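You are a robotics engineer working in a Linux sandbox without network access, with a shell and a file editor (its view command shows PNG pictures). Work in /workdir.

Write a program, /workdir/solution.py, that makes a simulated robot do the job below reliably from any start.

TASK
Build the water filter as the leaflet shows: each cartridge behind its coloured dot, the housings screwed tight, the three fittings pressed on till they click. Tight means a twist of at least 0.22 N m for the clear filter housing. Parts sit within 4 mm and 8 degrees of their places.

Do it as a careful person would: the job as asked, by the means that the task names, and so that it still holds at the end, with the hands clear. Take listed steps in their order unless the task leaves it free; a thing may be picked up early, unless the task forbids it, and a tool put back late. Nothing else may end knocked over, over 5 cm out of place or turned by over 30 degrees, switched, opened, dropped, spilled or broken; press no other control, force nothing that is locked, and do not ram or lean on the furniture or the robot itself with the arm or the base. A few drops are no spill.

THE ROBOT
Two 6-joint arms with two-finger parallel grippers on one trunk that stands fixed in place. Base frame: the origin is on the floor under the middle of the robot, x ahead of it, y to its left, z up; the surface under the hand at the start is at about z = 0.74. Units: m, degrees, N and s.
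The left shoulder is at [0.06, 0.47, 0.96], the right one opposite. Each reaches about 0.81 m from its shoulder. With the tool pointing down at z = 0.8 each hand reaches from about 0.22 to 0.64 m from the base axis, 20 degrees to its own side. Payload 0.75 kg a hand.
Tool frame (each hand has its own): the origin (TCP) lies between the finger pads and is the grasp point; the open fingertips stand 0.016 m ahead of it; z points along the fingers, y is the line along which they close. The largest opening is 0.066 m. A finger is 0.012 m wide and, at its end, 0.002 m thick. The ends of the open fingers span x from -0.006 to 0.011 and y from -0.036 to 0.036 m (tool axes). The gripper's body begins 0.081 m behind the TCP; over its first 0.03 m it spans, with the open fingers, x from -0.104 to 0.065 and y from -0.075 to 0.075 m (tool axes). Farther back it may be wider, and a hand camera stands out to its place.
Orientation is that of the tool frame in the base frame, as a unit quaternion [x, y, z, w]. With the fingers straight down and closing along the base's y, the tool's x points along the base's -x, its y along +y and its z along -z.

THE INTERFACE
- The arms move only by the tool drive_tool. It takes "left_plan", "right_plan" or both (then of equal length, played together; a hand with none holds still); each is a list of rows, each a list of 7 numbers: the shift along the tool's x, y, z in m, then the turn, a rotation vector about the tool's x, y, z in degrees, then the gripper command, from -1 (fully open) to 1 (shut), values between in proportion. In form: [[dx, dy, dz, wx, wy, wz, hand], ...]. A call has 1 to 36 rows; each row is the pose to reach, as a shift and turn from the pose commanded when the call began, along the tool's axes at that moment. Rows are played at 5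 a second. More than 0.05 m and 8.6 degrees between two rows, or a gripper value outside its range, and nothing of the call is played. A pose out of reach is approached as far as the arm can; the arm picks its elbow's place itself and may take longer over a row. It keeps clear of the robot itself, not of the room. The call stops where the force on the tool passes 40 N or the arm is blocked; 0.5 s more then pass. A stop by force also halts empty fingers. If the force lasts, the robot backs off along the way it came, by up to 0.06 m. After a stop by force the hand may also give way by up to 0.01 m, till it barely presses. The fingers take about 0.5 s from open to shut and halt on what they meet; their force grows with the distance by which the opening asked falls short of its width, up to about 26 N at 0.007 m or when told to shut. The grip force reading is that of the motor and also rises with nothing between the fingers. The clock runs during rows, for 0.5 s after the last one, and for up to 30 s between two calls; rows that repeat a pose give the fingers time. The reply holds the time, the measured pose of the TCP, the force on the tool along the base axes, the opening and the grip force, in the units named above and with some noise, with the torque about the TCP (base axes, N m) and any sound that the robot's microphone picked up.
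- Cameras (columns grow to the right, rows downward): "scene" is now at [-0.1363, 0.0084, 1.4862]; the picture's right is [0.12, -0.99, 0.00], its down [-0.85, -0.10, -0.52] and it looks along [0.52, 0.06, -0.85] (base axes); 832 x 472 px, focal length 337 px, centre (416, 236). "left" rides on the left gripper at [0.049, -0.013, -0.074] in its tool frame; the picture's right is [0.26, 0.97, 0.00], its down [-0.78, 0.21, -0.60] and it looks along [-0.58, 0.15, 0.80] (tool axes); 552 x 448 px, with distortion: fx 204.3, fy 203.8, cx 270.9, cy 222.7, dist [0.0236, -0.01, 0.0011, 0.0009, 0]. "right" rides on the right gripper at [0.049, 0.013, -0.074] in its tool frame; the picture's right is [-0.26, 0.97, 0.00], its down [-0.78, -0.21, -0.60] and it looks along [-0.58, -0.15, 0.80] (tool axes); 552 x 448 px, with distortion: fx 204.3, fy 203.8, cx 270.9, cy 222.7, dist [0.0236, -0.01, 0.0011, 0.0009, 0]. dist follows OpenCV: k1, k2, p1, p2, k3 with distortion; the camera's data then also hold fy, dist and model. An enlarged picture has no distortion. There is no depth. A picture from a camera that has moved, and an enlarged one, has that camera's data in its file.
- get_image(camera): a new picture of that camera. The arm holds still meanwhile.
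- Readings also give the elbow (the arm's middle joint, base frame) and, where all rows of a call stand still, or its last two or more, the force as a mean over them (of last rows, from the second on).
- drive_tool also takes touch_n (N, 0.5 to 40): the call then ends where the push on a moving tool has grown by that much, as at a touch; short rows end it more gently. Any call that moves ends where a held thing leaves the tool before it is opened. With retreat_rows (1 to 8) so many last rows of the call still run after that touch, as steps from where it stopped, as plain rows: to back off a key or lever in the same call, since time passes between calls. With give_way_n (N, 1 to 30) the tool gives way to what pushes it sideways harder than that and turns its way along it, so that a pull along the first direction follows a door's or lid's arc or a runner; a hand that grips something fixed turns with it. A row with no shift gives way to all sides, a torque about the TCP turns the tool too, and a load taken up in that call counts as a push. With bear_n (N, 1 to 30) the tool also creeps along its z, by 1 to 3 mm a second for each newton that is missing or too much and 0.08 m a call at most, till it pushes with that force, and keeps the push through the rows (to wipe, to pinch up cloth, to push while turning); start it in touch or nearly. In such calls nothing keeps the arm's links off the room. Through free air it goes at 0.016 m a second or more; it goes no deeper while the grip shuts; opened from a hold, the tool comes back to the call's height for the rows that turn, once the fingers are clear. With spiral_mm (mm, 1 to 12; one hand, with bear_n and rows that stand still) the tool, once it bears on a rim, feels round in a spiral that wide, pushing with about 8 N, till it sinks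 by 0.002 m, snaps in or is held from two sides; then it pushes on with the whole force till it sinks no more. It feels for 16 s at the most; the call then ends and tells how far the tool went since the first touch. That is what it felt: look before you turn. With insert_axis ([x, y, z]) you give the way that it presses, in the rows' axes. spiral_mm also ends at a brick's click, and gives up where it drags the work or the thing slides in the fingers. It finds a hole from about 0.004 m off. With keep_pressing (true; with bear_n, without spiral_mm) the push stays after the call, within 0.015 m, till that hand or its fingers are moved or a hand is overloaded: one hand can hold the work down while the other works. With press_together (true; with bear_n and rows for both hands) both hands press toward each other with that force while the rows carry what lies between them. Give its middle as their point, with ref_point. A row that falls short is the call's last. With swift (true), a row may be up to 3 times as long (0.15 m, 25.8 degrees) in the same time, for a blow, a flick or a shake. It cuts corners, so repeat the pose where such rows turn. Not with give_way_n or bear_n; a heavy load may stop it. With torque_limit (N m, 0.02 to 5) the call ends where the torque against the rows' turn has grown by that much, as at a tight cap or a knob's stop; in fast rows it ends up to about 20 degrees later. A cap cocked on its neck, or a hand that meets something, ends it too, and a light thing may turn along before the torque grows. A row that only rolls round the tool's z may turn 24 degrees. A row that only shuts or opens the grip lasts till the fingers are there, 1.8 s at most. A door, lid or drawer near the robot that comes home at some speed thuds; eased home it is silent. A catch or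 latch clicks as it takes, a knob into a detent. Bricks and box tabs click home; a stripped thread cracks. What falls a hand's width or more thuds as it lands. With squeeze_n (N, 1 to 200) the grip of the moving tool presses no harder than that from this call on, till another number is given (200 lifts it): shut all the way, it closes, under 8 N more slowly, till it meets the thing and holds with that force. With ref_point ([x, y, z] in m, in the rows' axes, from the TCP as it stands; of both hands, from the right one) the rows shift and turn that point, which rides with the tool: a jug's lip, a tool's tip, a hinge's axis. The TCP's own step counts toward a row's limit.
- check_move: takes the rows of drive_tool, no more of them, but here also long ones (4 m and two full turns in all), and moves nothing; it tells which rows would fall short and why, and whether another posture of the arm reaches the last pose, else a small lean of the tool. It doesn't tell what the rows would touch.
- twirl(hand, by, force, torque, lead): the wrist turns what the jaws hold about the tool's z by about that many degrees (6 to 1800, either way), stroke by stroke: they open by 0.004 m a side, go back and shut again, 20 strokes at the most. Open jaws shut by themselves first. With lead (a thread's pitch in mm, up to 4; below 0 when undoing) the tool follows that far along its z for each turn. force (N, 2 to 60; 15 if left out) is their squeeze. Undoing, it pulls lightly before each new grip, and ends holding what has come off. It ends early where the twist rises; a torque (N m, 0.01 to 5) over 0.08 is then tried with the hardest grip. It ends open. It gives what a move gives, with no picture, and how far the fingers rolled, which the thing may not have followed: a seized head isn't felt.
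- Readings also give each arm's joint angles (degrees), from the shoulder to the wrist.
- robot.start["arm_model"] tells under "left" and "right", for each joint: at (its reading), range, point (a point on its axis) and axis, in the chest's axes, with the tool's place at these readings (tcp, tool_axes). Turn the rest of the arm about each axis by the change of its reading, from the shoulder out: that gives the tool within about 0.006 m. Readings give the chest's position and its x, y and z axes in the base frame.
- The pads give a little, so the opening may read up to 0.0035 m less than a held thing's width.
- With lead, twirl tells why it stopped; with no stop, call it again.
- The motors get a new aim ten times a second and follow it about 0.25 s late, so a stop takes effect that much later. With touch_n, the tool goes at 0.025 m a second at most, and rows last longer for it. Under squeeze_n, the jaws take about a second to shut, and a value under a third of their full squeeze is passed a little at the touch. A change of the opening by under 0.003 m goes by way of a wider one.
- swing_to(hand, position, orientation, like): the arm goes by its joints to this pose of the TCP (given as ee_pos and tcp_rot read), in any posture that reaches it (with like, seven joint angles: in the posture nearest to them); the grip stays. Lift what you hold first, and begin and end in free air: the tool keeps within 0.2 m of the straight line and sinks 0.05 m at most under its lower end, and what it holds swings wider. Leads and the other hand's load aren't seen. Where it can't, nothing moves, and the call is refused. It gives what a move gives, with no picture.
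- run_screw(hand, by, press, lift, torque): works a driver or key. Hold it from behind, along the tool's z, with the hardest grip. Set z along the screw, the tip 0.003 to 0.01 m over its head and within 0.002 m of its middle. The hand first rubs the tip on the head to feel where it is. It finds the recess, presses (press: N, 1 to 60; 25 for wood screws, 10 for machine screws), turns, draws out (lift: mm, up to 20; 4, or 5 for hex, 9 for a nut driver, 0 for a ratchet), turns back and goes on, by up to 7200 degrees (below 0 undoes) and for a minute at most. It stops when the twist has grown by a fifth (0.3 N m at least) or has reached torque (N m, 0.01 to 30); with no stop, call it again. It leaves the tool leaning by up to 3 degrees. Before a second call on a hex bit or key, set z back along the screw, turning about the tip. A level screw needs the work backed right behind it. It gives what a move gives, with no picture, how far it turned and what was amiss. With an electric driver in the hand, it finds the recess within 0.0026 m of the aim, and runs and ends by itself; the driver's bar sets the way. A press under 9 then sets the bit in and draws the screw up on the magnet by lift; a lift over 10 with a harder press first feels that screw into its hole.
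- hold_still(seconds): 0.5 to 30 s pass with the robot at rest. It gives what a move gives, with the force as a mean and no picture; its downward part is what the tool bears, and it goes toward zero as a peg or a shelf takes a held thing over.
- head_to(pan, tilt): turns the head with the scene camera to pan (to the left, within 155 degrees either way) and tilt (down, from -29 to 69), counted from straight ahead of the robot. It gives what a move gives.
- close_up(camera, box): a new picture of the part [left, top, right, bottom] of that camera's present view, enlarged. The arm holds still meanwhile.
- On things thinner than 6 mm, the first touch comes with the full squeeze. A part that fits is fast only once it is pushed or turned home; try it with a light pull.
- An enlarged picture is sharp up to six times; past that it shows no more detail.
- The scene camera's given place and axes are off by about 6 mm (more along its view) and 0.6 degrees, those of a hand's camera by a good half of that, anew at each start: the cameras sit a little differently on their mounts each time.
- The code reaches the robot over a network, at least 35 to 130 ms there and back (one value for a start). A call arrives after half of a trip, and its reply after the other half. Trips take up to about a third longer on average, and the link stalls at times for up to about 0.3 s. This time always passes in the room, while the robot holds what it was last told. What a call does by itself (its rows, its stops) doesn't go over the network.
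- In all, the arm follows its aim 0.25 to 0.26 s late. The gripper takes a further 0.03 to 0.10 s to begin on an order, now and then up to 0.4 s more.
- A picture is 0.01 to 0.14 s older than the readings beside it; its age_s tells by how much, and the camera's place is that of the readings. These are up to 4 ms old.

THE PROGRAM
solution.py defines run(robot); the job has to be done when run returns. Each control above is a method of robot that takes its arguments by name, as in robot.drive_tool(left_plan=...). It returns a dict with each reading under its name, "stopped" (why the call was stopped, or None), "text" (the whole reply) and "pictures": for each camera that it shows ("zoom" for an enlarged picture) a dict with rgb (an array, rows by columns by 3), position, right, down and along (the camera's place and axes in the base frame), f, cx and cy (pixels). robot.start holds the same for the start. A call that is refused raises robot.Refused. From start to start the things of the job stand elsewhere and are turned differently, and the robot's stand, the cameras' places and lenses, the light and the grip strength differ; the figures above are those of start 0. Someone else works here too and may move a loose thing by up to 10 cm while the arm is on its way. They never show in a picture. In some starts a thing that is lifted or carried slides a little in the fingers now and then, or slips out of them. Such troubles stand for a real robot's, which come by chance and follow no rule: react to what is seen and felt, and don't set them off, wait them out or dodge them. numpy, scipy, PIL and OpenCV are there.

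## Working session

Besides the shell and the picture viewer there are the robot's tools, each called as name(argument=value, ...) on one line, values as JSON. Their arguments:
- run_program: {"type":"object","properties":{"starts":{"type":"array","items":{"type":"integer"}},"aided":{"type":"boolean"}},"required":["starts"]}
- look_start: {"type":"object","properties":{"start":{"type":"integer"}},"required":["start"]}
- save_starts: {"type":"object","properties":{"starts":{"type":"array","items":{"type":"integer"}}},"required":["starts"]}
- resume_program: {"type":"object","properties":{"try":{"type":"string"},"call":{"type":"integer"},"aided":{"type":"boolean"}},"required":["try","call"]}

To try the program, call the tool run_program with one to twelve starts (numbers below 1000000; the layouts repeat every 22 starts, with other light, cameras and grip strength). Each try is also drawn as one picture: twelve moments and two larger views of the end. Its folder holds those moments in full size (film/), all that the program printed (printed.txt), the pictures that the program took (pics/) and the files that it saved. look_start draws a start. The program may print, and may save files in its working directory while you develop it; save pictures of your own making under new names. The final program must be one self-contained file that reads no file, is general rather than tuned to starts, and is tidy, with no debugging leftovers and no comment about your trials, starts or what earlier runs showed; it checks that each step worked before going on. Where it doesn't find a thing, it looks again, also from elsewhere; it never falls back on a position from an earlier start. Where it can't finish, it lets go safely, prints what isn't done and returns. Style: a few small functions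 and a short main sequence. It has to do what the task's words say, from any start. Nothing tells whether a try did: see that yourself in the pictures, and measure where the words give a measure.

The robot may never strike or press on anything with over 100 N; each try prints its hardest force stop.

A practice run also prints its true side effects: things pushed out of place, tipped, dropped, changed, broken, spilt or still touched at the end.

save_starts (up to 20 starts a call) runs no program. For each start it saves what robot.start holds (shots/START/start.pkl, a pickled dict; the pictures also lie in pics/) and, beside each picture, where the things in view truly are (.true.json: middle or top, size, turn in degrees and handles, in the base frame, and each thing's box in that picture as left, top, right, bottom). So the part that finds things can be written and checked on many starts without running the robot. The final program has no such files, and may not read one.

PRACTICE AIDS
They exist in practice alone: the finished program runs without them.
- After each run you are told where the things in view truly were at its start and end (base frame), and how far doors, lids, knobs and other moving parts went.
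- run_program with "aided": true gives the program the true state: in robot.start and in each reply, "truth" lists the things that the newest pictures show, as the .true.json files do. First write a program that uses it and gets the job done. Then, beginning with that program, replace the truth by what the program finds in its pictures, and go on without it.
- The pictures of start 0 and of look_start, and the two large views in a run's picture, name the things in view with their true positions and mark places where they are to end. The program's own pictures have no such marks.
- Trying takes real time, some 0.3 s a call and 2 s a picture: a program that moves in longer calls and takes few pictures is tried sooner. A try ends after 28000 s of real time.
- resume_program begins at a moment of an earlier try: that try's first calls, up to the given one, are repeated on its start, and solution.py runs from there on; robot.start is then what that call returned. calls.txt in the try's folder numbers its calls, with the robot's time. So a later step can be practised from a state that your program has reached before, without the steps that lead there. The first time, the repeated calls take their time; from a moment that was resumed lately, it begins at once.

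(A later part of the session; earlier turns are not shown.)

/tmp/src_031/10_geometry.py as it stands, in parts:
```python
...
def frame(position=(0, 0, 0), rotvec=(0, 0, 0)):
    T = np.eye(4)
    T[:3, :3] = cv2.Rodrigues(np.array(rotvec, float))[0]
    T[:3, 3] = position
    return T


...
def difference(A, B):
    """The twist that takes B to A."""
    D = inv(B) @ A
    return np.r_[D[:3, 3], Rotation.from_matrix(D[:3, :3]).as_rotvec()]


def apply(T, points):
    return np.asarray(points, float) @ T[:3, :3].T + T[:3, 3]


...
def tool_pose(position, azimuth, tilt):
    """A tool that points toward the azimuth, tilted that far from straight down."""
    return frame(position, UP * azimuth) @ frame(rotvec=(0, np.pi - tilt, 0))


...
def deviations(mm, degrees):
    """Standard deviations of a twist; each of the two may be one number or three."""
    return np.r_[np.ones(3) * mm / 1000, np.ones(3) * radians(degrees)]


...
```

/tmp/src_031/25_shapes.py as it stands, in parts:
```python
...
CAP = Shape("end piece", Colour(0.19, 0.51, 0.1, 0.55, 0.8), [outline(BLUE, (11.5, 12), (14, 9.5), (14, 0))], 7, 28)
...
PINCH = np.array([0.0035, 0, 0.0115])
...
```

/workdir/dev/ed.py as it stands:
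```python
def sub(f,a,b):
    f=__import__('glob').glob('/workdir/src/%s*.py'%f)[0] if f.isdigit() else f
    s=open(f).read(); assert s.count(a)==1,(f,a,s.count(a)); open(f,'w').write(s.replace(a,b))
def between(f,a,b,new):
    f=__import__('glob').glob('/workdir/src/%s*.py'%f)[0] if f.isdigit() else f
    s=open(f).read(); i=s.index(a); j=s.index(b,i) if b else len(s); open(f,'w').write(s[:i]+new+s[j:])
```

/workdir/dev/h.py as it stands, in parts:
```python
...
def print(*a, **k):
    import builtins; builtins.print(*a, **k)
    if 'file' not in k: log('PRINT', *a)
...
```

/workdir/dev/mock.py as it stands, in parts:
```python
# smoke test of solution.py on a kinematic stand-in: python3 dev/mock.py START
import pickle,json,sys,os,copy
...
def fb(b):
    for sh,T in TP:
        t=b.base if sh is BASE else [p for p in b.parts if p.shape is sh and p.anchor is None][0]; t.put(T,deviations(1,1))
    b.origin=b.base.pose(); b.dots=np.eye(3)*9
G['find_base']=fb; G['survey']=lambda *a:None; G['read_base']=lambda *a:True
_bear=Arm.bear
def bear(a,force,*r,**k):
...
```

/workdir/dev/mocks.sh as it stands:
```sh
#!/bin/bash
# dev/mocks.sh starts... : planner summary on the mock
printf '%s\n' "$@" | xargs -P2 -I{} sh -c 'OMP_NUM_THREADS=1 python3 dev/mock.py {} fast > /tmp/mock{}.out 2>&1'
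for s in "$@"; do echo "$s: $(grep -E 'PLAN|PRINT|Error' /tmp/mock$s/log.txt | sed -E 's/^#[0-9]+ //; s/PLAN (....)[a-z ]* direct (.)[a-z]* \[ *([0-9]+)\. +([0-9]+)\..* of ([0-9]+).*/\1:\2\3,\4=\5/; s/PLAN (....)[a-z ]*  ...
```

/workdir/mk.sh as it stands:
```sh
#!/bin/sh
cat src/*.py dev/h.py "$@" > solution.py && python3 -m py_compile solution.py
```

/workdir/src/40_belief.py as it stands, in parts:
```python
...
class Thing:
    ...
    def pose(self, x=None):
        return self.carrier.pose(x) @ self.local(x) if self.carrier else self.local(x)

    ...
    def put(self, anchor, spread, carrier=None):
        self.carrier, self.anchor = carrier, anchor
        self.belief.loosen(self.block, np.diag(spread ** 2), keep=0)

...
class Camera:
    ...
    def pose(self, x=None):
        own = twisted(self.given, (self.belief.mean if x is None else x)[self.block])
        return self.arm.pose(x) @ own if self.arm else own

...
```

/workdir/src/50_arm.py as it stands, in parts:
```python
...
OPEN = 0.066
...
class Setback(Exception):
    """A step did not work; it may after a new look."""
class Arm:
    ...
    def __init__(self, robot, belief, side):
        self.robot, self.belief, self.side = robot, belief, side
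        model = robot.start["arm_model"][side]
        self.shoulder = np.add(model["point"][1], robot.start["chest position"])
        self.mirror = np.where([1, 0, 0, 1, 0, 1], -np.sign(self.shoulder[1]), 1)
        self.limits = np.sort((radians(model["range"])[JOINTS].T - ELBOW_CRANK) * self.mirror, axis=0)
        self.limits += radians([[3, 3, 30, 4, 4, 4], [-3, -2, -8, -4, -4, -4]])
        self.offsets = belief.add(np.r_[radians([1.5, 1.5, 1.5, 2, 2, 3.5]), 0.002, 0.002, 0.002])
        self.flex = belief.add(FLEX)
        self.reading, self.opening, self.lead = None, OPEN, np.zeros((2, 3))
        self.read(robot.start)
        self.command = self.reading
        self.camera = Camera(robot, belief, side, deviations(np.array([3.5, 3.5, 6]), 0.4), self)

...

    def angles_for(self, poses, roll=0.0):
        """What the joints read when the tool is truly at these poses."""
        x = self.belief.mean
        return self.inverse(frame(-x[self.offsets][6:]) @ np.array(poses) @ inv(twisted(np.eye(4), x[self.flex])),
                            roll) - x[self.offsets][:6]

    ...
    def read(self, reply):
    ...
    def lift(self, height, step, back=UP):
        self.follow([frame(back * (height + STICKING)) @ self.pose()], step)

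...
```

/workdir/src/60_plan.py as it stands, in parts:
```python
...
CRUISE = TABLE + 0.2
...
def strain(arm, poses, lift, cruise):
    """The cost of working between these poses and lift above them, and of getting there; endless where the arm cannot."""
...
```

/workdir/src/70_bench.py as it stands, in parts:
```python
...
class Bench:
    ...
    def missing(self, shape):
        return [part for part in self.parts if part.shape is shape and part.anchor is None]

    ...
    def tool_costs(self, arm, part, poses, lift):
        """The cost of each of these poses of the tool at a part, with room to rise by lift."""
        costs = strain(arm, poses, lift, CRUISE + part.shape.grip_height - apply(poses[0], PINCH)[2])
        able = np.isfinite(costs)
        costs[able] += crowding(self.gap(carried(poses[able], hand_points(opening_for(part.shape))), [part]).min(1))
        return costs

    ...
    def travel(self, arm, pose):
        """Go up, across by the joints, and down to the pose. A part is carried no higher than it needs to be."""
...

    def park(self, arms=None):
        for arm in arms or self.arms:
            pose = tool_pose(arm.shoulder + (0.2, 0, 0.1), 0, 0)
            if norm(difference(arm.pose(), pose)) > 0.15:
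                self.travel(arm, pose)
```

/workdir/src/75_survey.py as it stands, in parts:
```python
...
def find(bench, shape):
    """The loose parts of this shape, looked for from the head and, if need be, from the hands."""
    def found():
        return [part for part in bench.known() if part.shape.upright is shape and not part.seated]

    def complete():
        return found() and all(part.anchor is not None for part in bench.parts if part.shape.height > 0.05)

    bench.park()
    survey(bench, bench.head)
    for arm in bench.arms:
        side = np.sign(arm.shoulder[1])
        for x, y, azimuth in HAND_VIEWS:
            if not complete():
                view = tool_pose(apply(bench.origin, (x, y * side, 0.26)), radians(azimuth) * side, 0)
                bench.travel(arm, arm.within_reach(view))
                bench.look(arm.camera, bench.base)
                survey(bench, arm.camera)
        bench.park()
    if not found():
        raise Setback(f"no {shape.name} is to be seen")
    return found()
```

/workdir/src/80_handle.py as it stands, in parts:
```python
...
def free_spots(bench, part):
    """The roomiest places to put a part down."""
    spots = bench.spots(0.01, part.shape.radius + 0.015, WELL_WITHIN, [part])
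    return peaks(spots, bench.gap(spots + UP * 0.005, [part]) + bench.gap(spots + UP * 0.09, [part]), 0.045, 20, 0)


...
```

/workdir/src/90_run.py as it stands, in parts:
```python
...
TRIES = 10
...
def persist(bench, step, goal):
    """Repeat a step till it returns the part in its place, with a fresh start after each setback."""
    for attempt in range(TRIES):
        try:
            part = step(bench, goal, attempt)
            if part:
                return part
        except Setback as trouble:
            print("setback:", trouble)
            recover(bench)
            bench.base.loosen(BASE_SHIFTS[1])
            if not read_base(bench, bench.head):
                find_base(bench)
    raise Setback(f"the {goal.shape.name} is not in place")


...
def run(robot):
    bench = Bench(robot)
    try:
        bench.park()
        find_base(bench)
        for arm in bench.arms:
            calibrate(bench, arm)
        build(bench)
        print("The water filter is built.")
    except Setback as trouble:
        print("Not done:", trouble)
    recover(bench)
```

```bash
cd /workdir && for s in 91 3; do echo "== $s"; grep -E "STROKES|stroke " runs/032_start$s/log.txt | cut -c1-170; done; grep -vE "judge" runs/032_start105/log.txt | cut -c1-170 | sed -n 1,75p
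```

```text
== 91
#113 STROKES right 50.0 [80.  0.]
#126   stroke 80 sum 80 False pull [ 0. -0.] [(0.579, -0.135, 0.767, -92.0, 0), (0.604, -0.052, 0.842, -30.0, 0)]
#133   stroke 80 sum 160 False pull [ 0. -0.] [(0.579, -0.134, 0.767, -92.0, 0), (0.604, -0.052, 0.842, -110.0, 0)]
#140   stroke 80 sum 239 False pull [-0. -0.] [(0.579, -0.134, 0.767, -92.0, 0), (0.604, -0.052, 0.841, 170.0, 0)]
#147   stroke 80 sum 319 False pull [-0. -0.] [(0.579, -0.134, 0.767, -92.0, 0), (0.604, -0.052, 0.841, 89.0, 0)]
#154   stroke 80 sum 399 False pull [-0. -0.] [(0.579, -0.134, 0.767, -92.0, 0), (0.604, -0.052, 0.84, 9.0, 0)]
#161   stroke 80 sum 478 False pull [-0.2 -0.9] [(0.579, -0.134, 0.767, -92.0, 0), (0.604, -0.052, 0.84, -71.0, 0)]
#168   stroke 79 sum 557 False pull [-0.3 -1. ] [(0.579, -0.134, 0.767, -92.0, 0), (0.604, -0.052, 0.839, -150.0, 0)]
#175   stroke 80 sum 637 False pull [-0.4 -1.1] [(0.579, -0.134, 0.767, -92.0, 0), (0.604, -0.052, 0.839, 129.0, 0)]
#182   stroke 80 sum 716 False pull [-0.6 -1.3] [(0.578, -0.134, 0.767, -92.0, 0), (0.603, -0.052, 0.838, 49.0, 0)]
#189   stroke 79 sum 795 False pull [ 0.3 -1.4] [(0.579, -0.134, 0.767, -92.0, 0), (0.603, -0.052, 0.838, -31.0, 0)]
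#196   stroke 79 sum 875 False pull [ 0.4 -1.4] [(0.579, -0.134, 0.767, -92.0, 0), (0.603, -0.052, 0.838, -111.0, 0)]
#203   stroke 79 sum 954 False pull [ 0.5 -1.6] [(0.579, -0.134, 0.767, -92.0, 0), (0.603, -0.052, 0.837, 169.0, 0)]
#210   stroke 79 sum 1034 False pull [ 0.5 -1.5] [(0.579, -0.134, 0.767, -92.0, 0), (0.603, -0.052, 0.837, 89.0, 0)]
#217   stroke 40 sum 1074 True pull [ 0.5 -1.5] [(0.579, -0.134, 0.767, -92.0, 0), (0.603, -0.052, 0.836, 53.0, 0)]
#225   stroke 3 sum 1077 True pull [ 0.6 -1.4] [(0.578, -0.134, 0.767, -92.0, 0), (0.602, -0.052, 0.836, 56.0, 0)]
#233   stroke 17 sum 1094 True pull [ 2.2 -2.2] [(0.577, -0.134, 0.767, -91.0, 0), (0.601, -0.052, 0.836, 53.0, 0)]
#242   stroke 2 sum 1096 True pull [ 3.3 -2. ] [(0.576, -0.134, 0.767, -91.0, 0), (0.6, -0.051, 0.836, 57.0, 0)]
#250   stroke 5 sum 1102 True pull [ 4.6 -2.6] [(0.576, -0.134, 0.767, -91.0, 0), (0.599, -0.051, 0.836, 55.0, 0)]
== 3
#90 STROKES right 50.0 [80.  0.]
#103   stroke 80 sum 80 False pull [ 0. -0.] [(0.579, -0.134, 0.767, -92.0, 0), (0.605, -0.052, 0.842, 8.0, 0)]
#111   stroke 81 sum 161 False pull [ 0. -0.] [(0.579, -0.134, 0.767, -92.0, 0), (0.605, -0.052, 0.842, -75.0, 0)]
#118   stroke 80 sum 241 False pull [ 0. -0.] [(0.579, -0.134, 0.767, -92.0, 0), (0.605, -0.052, 0.841, -156.0, 0)]
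#125   stroke 80 sum 321 False pull [ 0. -0.] [(0.579, -0.134, 0.767, -92.0, 0), (0.605, -0.052, 0.841, 123.0, 0)]
#132   stroke 80 sum 402 False pull [ 0. -0.] [(0.58, -0.134, 0.767, -92.0, 0), (0.605, -0.052, 0.84, 41.0, 0)]
#139   stroke 80 sum 481 False pull [ 0.1 -3.6] [(0.579, -0.134, 0.767, -92.0, 0), (0.604, -0.052, 0.84, -39.0, 0)]
#146   stroke 80 sum 561 False pull [ 0.7 -3.8] [(0.578, -0.134, 0.767, -92.0, 0), (0.603, -0.052, 0.839, -120.0, 0)]
#153   stroke 80 sum 641 False pull [ 1.5 -4.3] [(0.579, -0.134, 0.767, -92.0, 0), (0.603, -0.052, 0.839, 159.0, 0)]
#160   stroke 80 sum 721 False pull [ 1.8 -4.5] [(0.579, -0.134, 0.767, -92.0, 0), (0.603, -0.052, 0.838, 78.0, 0)]
#167   stroke 80 sum 801 False pull [ 2.  -4.6] [(0.579, -0.134, 0.767, -92.0, 0), (0.603, -0.052, 0.838, -3.0, 0)]
#174   stroke 80 sum 881 False pull [ 2.  -4.6] [(0.579, -0.134, 0.767, -92.0, 0), (0.603, -0.051, 0.838, -84.0, 0)]
#181   stroke 80 sum 961 False pull [ 2.1 -4.6] [(0.579, -0.134, 0.767, -92.0, 0), (0.603, -0.051, 0.837, -165.0, 0)]
#188   stroke 80 sum 1041 False pull [ 2.1 -4.7] [(0.579, -0.134, 0.767, -92.0, 0), (0.603, -0.051, 0.837, 115.0, 0)]
#195   stroke 26 sum 1067 True pull [ 2.3 -4.9] [(0.579, -0.134, 0.767, -92.0, 0), (0.603, -0.051, 0.836, 89.0, 0)]
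#204   stroke 3 sum 1071 True pull [ 1.9 -5.1] [(0.578, -0.134, 0.767, -91.0, 0), (0.602, -0.051, 0.836, 92.0, 0)]
#213   stroke 4 sum 1075 True pull [ 4.1 -5.5] [(0.577, -0.134, 0.767, -91.0, 0), (0.6, -0.051, 0.836, 92.0, 0)]
#10   fit1 scene base OK q0.57 n300 chi0.6 [ 0.2 -1.1 -0.5  0.3 -0.   0.8]
#16   fit2 left fingers OK q0.77 n88 chi0.9 [ 1.  -2.4 -3.5  0.1  0.1  0. ]
#19   fit3 left fingers OK q0.77 n88 chi0.8 [ 0.2 -0.1 -0.3  0.   0.1  0.1]
#20   fit4 left base OK q0.53 n287 chi1.5 [-14.1  14.5  -8.6   0.7   2.8   1.4]
#24   fit5 left base OK q0.52 n296 chi0.9 [-0.3 -1.8  0.2 -0.4  0.1  0. ]
#33   fit6 right fingers OK q0.72 n88 chi1.3 [ 2.8 -3.2  1.8  0.   0.1  0. ]
#36   fit7 right fingers OK q0.77 n88 chi0.6 [ 0.1 -0.  -0.2 -0.   0.1  0. ]
#37   fit8 right base OK q0.49 n260 chi1.1 [-14.7  -7.1  -5.5  -0.4   2.1  -0.1]
#41   fit9 right base OK q0.45 n271 chi0.7 [ 0.3 -1.  -1.  -0.2  0.1 -0.2]
#44 STEP 0 install housing real 63 s
#59 PLAN housing direct right [ 55.  90. 310.] [ 551.5 -366.4  740. ] pick cost 0.8 of 5.5
#63   fit10 right housing OK q0.25 n60 chi0.7 [-1.8  2.  -1.2 -0.2  0.2  0.1]
#63   fit11 right housing OK q0.26 n60 chi0.6 [-1.7  2.1 -1.2 -0.2  0.1  0. ]
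#65   fit12 right housing OK q0.30 n127 chi1.4 [-0.9 -1.7  0.7  0.1 -0.3 -0.1]
#65   fit13 right housing OK q0.30 n127 chi1.0 [-0.9 -1.8  0.7  0.  -0.3 -0. ]
#68   fit14 right housing OK q0.38 n115 chi1.3 [ 1.   1.3  0.3 -0.3 -0.1  0.1]
#69 in hand [ 1.1 -0.2 10.6] 0.0543
#69 picked [ 1.8  0.5 -3.1]
#70   truth [('water', 0.597, -0.089, 0.767, -90.0, 0), ('clear', 0.539, -0.366, 0.823, 114.0, 1)]
#72   carried housing foot at 217 sag 13
#74   fit15 right housing OK q0.45 n118 chi0.1 [-0.  -0.  -0.1  0.1  0.   0. ]
#74   fit16 right base BAD q0.00 n0 chi0.0 [ 0.  0.  0.  0.  0. -0.]
#74   fit17 right base BAD q0.00 n0 chi0.0 [ 0.  0.  0.  0.  0. -0.]
#74   seen [-51.   19.9 177.9] lean [-0.8 -0.3]
#74 PRINT setback: the filter base is not where it was
#77   carried housing foot at 60 sag 10
#79   fit18 right housing OK q0.31 n109 chi0.4 [ 0.   0.4  0.   0.1 -0.   0. ]
#79   fit19 right housing OK q0.31 n109 chi0.3 [ 0.1  0.5  0.   0.2 -0.1  0. ]
#79   fit20 right housing OK q0.32 n109 chi0.1 [ 0.2  0.7  0.   0.4 -0.2  0. ]
#81   bear 2 foot in base [-189.8  -13.     4.7] tool yaw -41 slid [ 0.   0.4 -0.1  0.1 -0.   0. ]
#82   sunk [-190.   -13.1    1.5] [-0.5 -1.7  4.7] 0.0543
#88   fit21 scene base OK q0.57 n301 chi0.3 [-0.1 -0.   0.1  0.1 -0.   0.1]
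#89 FORGET housing [ 414.7 -104.   740. ]
#90 PLAN housing direct right [ 55. 330.  70.] [ 415.8 -104.7  740. ] pick cost 0.8 of 5.5
#94   fit22 right housing OK q0.41 n58 chi0.3 [-0.4  0.2 -0.  -0.   0.1  0. ]
#96   fit23 right housing OK q0.41 n112 chi0.5 [ 0.1  0.1  0.4 -0.1 -0.1 -0. ]
#103   fit24 right housing OK q0.35 n109 chi1.1 [-0.4  0.   0.9  0.2 -0.1  0. ]
#103   fit25 right housing OK q0.35 n109 chi0.7 [-0.4  0.1  0.9  0.3 -0.   0. ]
#104 in hand [ 3.  -0.2 10.2] 0.0535
#104 picked [ 0.6  0.8 -2.6]
#105   truth [('water', 0.597, -0.089, 0.767, -90.0, 0), ('clear', 0.405, -0.109, 0.82, -16.0, 2)]
#108   carried housing foot at 165 sag 28
#110   fit26 right housing OK q0.49 n111 chi0.5 [-0.3  0.5  0.   0.3  0.   0. ]
#110   fit27 right base BAD q0.00 n0 chi0.0 [0. 0. 0. 0. 0. 0.]
#110   fit28 right base BAD q0.00 n0 chi0.0 [0. 0. 0. 0. 0. 0.]
#110   seen [-51.6  22.  186.4] lean [-0.8 -0.9]
#110 PRINT setback: the filter base is not where it was
#113   carried housing foot at 61 sag 9
#115   fit29 right housing OK q0.30 n102 chi0.2 [ 0.1 -0.1 -0.  -0.2  0.1 -0. ]
#115   fit30 right housing OK q0.30 n102 chi0.2 [ 0.1 -0.2 -0.  -0.2  0.  -0. ]
#115   fit31 right housing OK q0.31 n102 chi0.0 [ 0.2 -0.3 -0.  -0.3 -0.  -0. ]
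#116   bear 2 foot in base [-190.3  -11.7    4.9] tool yaw -41 slid [-0.2  0.3 -0.   0.1  0.1  0. ]
#117   sunk [-190.4  -11.6    0.9] [-0.7 -1.   4.5] 0.0535
#123   fit32 scene base OK q0.58 n301 chi0.2 [-0.  0.  0.  0. -0.  0.]
#124 PLAN housing direct right [ 55. 340.  60.] [ 414.6 -102.7  740. ] pick cost 0.8 of 5.5
#128   fit33 right housing OK q0.41 n58 chi0.4 [ 0.4  0.2 -0.6  0.   0.1 -0. ]
#130   fit34 right housing OK q0.40 n118 chi1.0 [ 0.2 -0.1  0.8 -0.1 -0.1  0. ]
#136   fit35 right housing OK q0.34 n111 chi0.8 [-0.1  0.5  0.6  0.  -0.   0. ]
#136   fit36 right housing OK q0.34 n111 chi0.5 [-0.1  0.6  0.6  0.   0.   0. ]
#137 in hand [ 3.  -0.2 11.2] 0.0538
#137 picked [ 0.9  0.6 -2.8]
#138   truth [('water', 0.597, -0.089, 0.767, -90.0, 0), ('clear', 0.405, -0.106, 0.82, -25.0, 2)]
#141   carried housing foot at 166 sag 27
#143   fit37 right housing OK q0.47 n111 chi0.5 [-0.4  0.4 -0.   0.2  0.   0. ]
#143   fit38 right base BAD q0.00 n0 chi0.0 [0. 0. 0. 0. 0. 0.]
#143   fit39 right base BAD q0.00 n0 chi0.0 [0. 0. 0. 0. 0. 0.]
#143   seen [-51.2  19.1 189.6] lean [-1.1 -0.9]
#143 PRINT setback: the filter base is not where it was
#146   carried housing foot at 62 sag 8
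#148   fit40 right housing OK q0.35 n103 chi0.1 [ 0.  -0.1 -0.  -0.   0.1 -0. ]
#148   fit41 right housing OK q0.35 n103 chi0.1 [ 0.  -0.1 -0.  -0.   0.1 -0. ]
#148   fit42 right housing OK q0.35 n103 chi0.0 [ 0.  -0.1 -0.  -0.   0.1 -0. ]
#149   bear 2 foot in base [-190.   -11.3    5.8] tool yaw -31 slid [-0.3  0.3 -0.1  0.2  0.1  0. ]
#150   sunk [-189.4  -11.8    1.1] [-1.1  0.   4.1] 0.0538
#156   fit43 scene base OK q0.58 n300 chi0.2 [-0.  0.  0.  0. -0.  0.]
```

```bash
cd /workdir && sed -n '60,75p' runs/032_start3/calls.txt | cut -c1-260; python3 - <<'E'
exec(open('dev/ed.py').read())
sub('50','self.reading, self.opening, self.lead = None, OPEN, np.zeros((2, 3))','self.reading, self.opening, self.lead, self.mishaps = None, OPEN, np.zeros((2, 3)), []\n        self.rest = tool_pose(self.shoulder + (0.2, 0, 0.1), 0, 0)')
sub('50','''    def angles_for(self''','''    def parked(self):
        return norm(difference(self.pose(), self.rest)) < 0.15

    def angles_for(self''')
between('70','    def park(',None,'''    def park(self, arms=None):
        for arm in arms or self.arms:
            if not arm.parked():
                self.travel(arm, arm.rest)
''')
sub('70','''        """The cost of each of these poses of the tool at a part, with room to rise by lift."""
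        costs = strain(arm, poses, lift, CRUISE + part.shape.grip_height - apply(poses[0], PINCH)[2])
''','''        """The cost of each of these poses of the tool at a part, with room to rise by lift.
        It costs more to point the tool as it pointed at a setback."""
        costs = strain(arm, poses, lift, CRUISE + part.shape.grip_height - apply(poses[0], PINCH)[2])
        costs += sum(1.5 * np.exp((poses[:, :3, 2] @ pointing - 1) / 0.03) for pointing in arm.mishaps)
''')
sub('90','''    for attempt in range(TRIES):
        try:
            part = step(bench, goal, attempt)
            if part:
                return part
        except Setback as trouble:
            print("setback:", trouble)
''','''    for arm in bench.arms:
        arm.mishaps.clear()
    for attempt in range(TRIES):
        try:
            part = step(bench, goal, attempt)
            if part:
                print(f"done: {step.__name__} the {part.shape.name}")
                return part
        except Setback as trouble:
            print("setback:", trouble)
            for arm in bench.arms:
                arm.mishaps += [] if arm.parked() else [arm.pose()[:3, 2]]
''')
sub('90','''    raise Setback(f"the {goal.shape.name} is not in place")''','''    raise Setback(f"could not {step.__name__} the {goal.shape.name}")''')
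sub('90','''        print("Not done:", trouble)
''','''        print("Not done:", trouble)
        print("Still to be fitted:", ", ".join(part.shape.upright.name for part in bench.parts if not part.seated))
''')
sub('dev/mock.py',"    b.origin=b.base.pose(); b.dots","    b.origin=b.base.pose()\n    for p in b.missing(CAP): p.put(frame(free_spots(b,p)[-1]),deviations(1,1))\n    b.dots")
E
./mk.sh dev/none.py && time dev/mocks.sh 3 17 2 5 6 8 10 13 14 15 19 16 | sed 's/PRINT done: [a-z]* the [a-z]*\( cartridge\| piece\)\? //g; s/PLAN \([a-z]*\)[a-z ]* RELAY[^=]* of \([0-9]*\)\.[0-9] /\1>\2 /g'; grep -h "ROUTE" /tmp/mock*/log.txt | head -20
```

```text
60 62.5 s drive_tool
61 64.5 s swing_to
62 65.8 s drive_tool
63 66.0 s close_up
64 68.3 s drive_tool
65 68.4 s close_up
66 70.2 s drive_tool
67 71.7 s drive_tool
68 71.8 s close_up
69 73.7 s drive_tool
70 73.9 s get_image
71 76.2 s drive_tool
72 78.3 s swing_to
73 79.6 s drive_tool
74 79.7 s close_up
75 83.5 s drive_tool
3: ring:r20,20=5 ring:r30,50=7 ring:r30,80=8 blac:r45,320=5 whit:l55,260=8 green>9 gree:r15,30=1 end :r25,130=5 end :r40,320=11 end :r55,40=12 hous:r30,310=3 hous:r55,190=10 hous:r20,300=2 elbow>14 elbo:l50,190=9 knob:r35,20=4 spou:r55,60=6 PRINT The water filter is built. 
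17: ring:r35,170=7 ring:r45,290=13 ring:r50,10=13 blac:r50,210=7 whit:l50,300=6 green>9 gree:r20,130=2 end :r35,210=6 end :r50,230=8 end :r40,320=7 hous:r40,330=5 housing>11 hous:l55,240=6 hous:r30,280=3 elbo:l40,190=13 knob:r35,90=4 spou:r40,60=4 PRINT The water filter is built. 
2: ring:l30,140=6 ring:l15,310=4 ring:l40,280=10 blac:l30,340=3 whit:l25,270=2 gree:l55,220=11 end :l30,330=6 end :l20,100=5 end :r25,130=9 hous:l45,210=6 housing>10 hous:l25,330=2 hous:r30,10=3 elbow>16 elbo:l40,190=10 knob:r30,0=5 spout>9 spou:r40,70=4 PRINT The water filter is built. 
5: ring:l35,340=7 ring:l20,320=5 green>19 ring:r30,50=9 blac:l35,160=3 whit:l20,340=2 gree:r25,230=3 end :l35,330=7 end :l25,230=5 housing>7 end :r35,310=6 hous:l40,220=5 housing>8 hous:l30,220=3 hous:r30,140=3 elbo:l35,190=9 knob:l35,10=5 spou:r40,70=7 PRINT The water filter is built. 
6: ring:r20,350=5 ring:l10,200=5 ring:l45,280=11 blac:l30,310=3 whit:l15,210=2 gree:l60,320=12 end :r25,260=5 end :l20,320=5 housing>5 end :r5,190=6 hous:r30,60=3 housing>7 hous:l20,200=2 hous:r15,290=2 elbow>15 elbo:l35,190=9 knob:r35,180=4 spou:r40,60=4 PRINT The water filter is built. 
8: ring:r5,100=3 ring:r20,330=5 ring:r25,340=5 blac:r40,340=4 whit:l40,160=4 green>8 gree:r0,280=0 end :r10,330=4 end :r25,190=5 end :r5,280=3 hous:r15,280=2 hous:r30,200=4 hous:r5,270=1 elbow>15 elbo:l40,190=8 knob:r35,180=4 spou:r40,40=6 PRINT The water filter is built. 
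10: ring:r10,250=4 ring:l40,180=8 ring>15 ring:r0,160=3 blac:r20,350=2 whit:l30,180=3 green>5 gree:r5,20=1 end :r30,60=6 end :l30,20=6 housing>4 end :r30,180=7 hous:r20,200=2 hous:l35,110=3 hous:r5,280=1 elbow>14 elbo:l35,190=8 knob:r35,340=4 spou:r55,180=6 PRINT The water filter is built. 
13: ring:r15,170=4 ring:l10,30=5 ring:r45,330=12 blac:l35,290=3 whit:l15,210=2 green>5 gree:r5,180=1 end :r30,350=6 end :l20,60=5 end :r40,20=10 hous:r25,300=2 hous:l50,180=8 hous:r10,300=2 elbow>15 elbo:l35,190=9 knob:l35,220=5 spou:r40,50=5 PRINT The water filter is built. 
14: ring:l20,300=5 ring:l5,250=4 ring:l30,60=7 blac:l20,250=2 whit:l10,230=1 gree:l50,140=6 end :l20,300=5 end :l5,130=4 end :l35,200=7 hous:r45,50=6 hous:l45,150=6 hous:r30,250=3 elbo:l55,180=8 knob:l35,200=4 spou:r40,70=5 PRINT The water filter is built. 
15: ring:r20,240=5 ring:r35,230=8 ring>11 ring:r5,280=3 blac:l35,330=4 whit:l15,210=2 green>6 gree:r10,300=1 end :l35,200=7 end :l25,350=6 housing>4 end :r15,190=4 hous:r25,20=3 housing>9 hous:l40,190=4 hous:r15,300=2 elbo:l35,190=9 knob:r30,230=6 spou:r40,70=4 PRINT The water filter is built. 
19: ring:r20,350=5 ring:l15,310=5 ring>11 ring:r5,120=4 blac:l35,160=3 whit:l20,260=2 green>6 gree:r10,60=1 end :r20,340=5 end :l20,40=5 housing>5 end :r20,40=5 hous:r25,0=3 hous:l25,10=3 hous:r15,20=2 elbow>13 elbo:l35,190=8 knob:r35,40=4 spou:r40,50=5 PRINT The water filter is built. 
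16: ring:l30,310=6 ring:l15,40=4 ring:l45,90=12 blac:l30,230=3 whit:l15,210=1 gree:l55,200=11 end :l30,140=6 end :l20,140=5 end :l50,260=10 hous:r40,10=5 hous:l50,220=10 hous:r25,300=2 elbow>14 elbo:l35,190=9 knob:r35,50=4 spou:r60,180=6 PRINT The water filter is built. 
real	2m38.474s
user	4m52.671s
sys	0m10.599s
```

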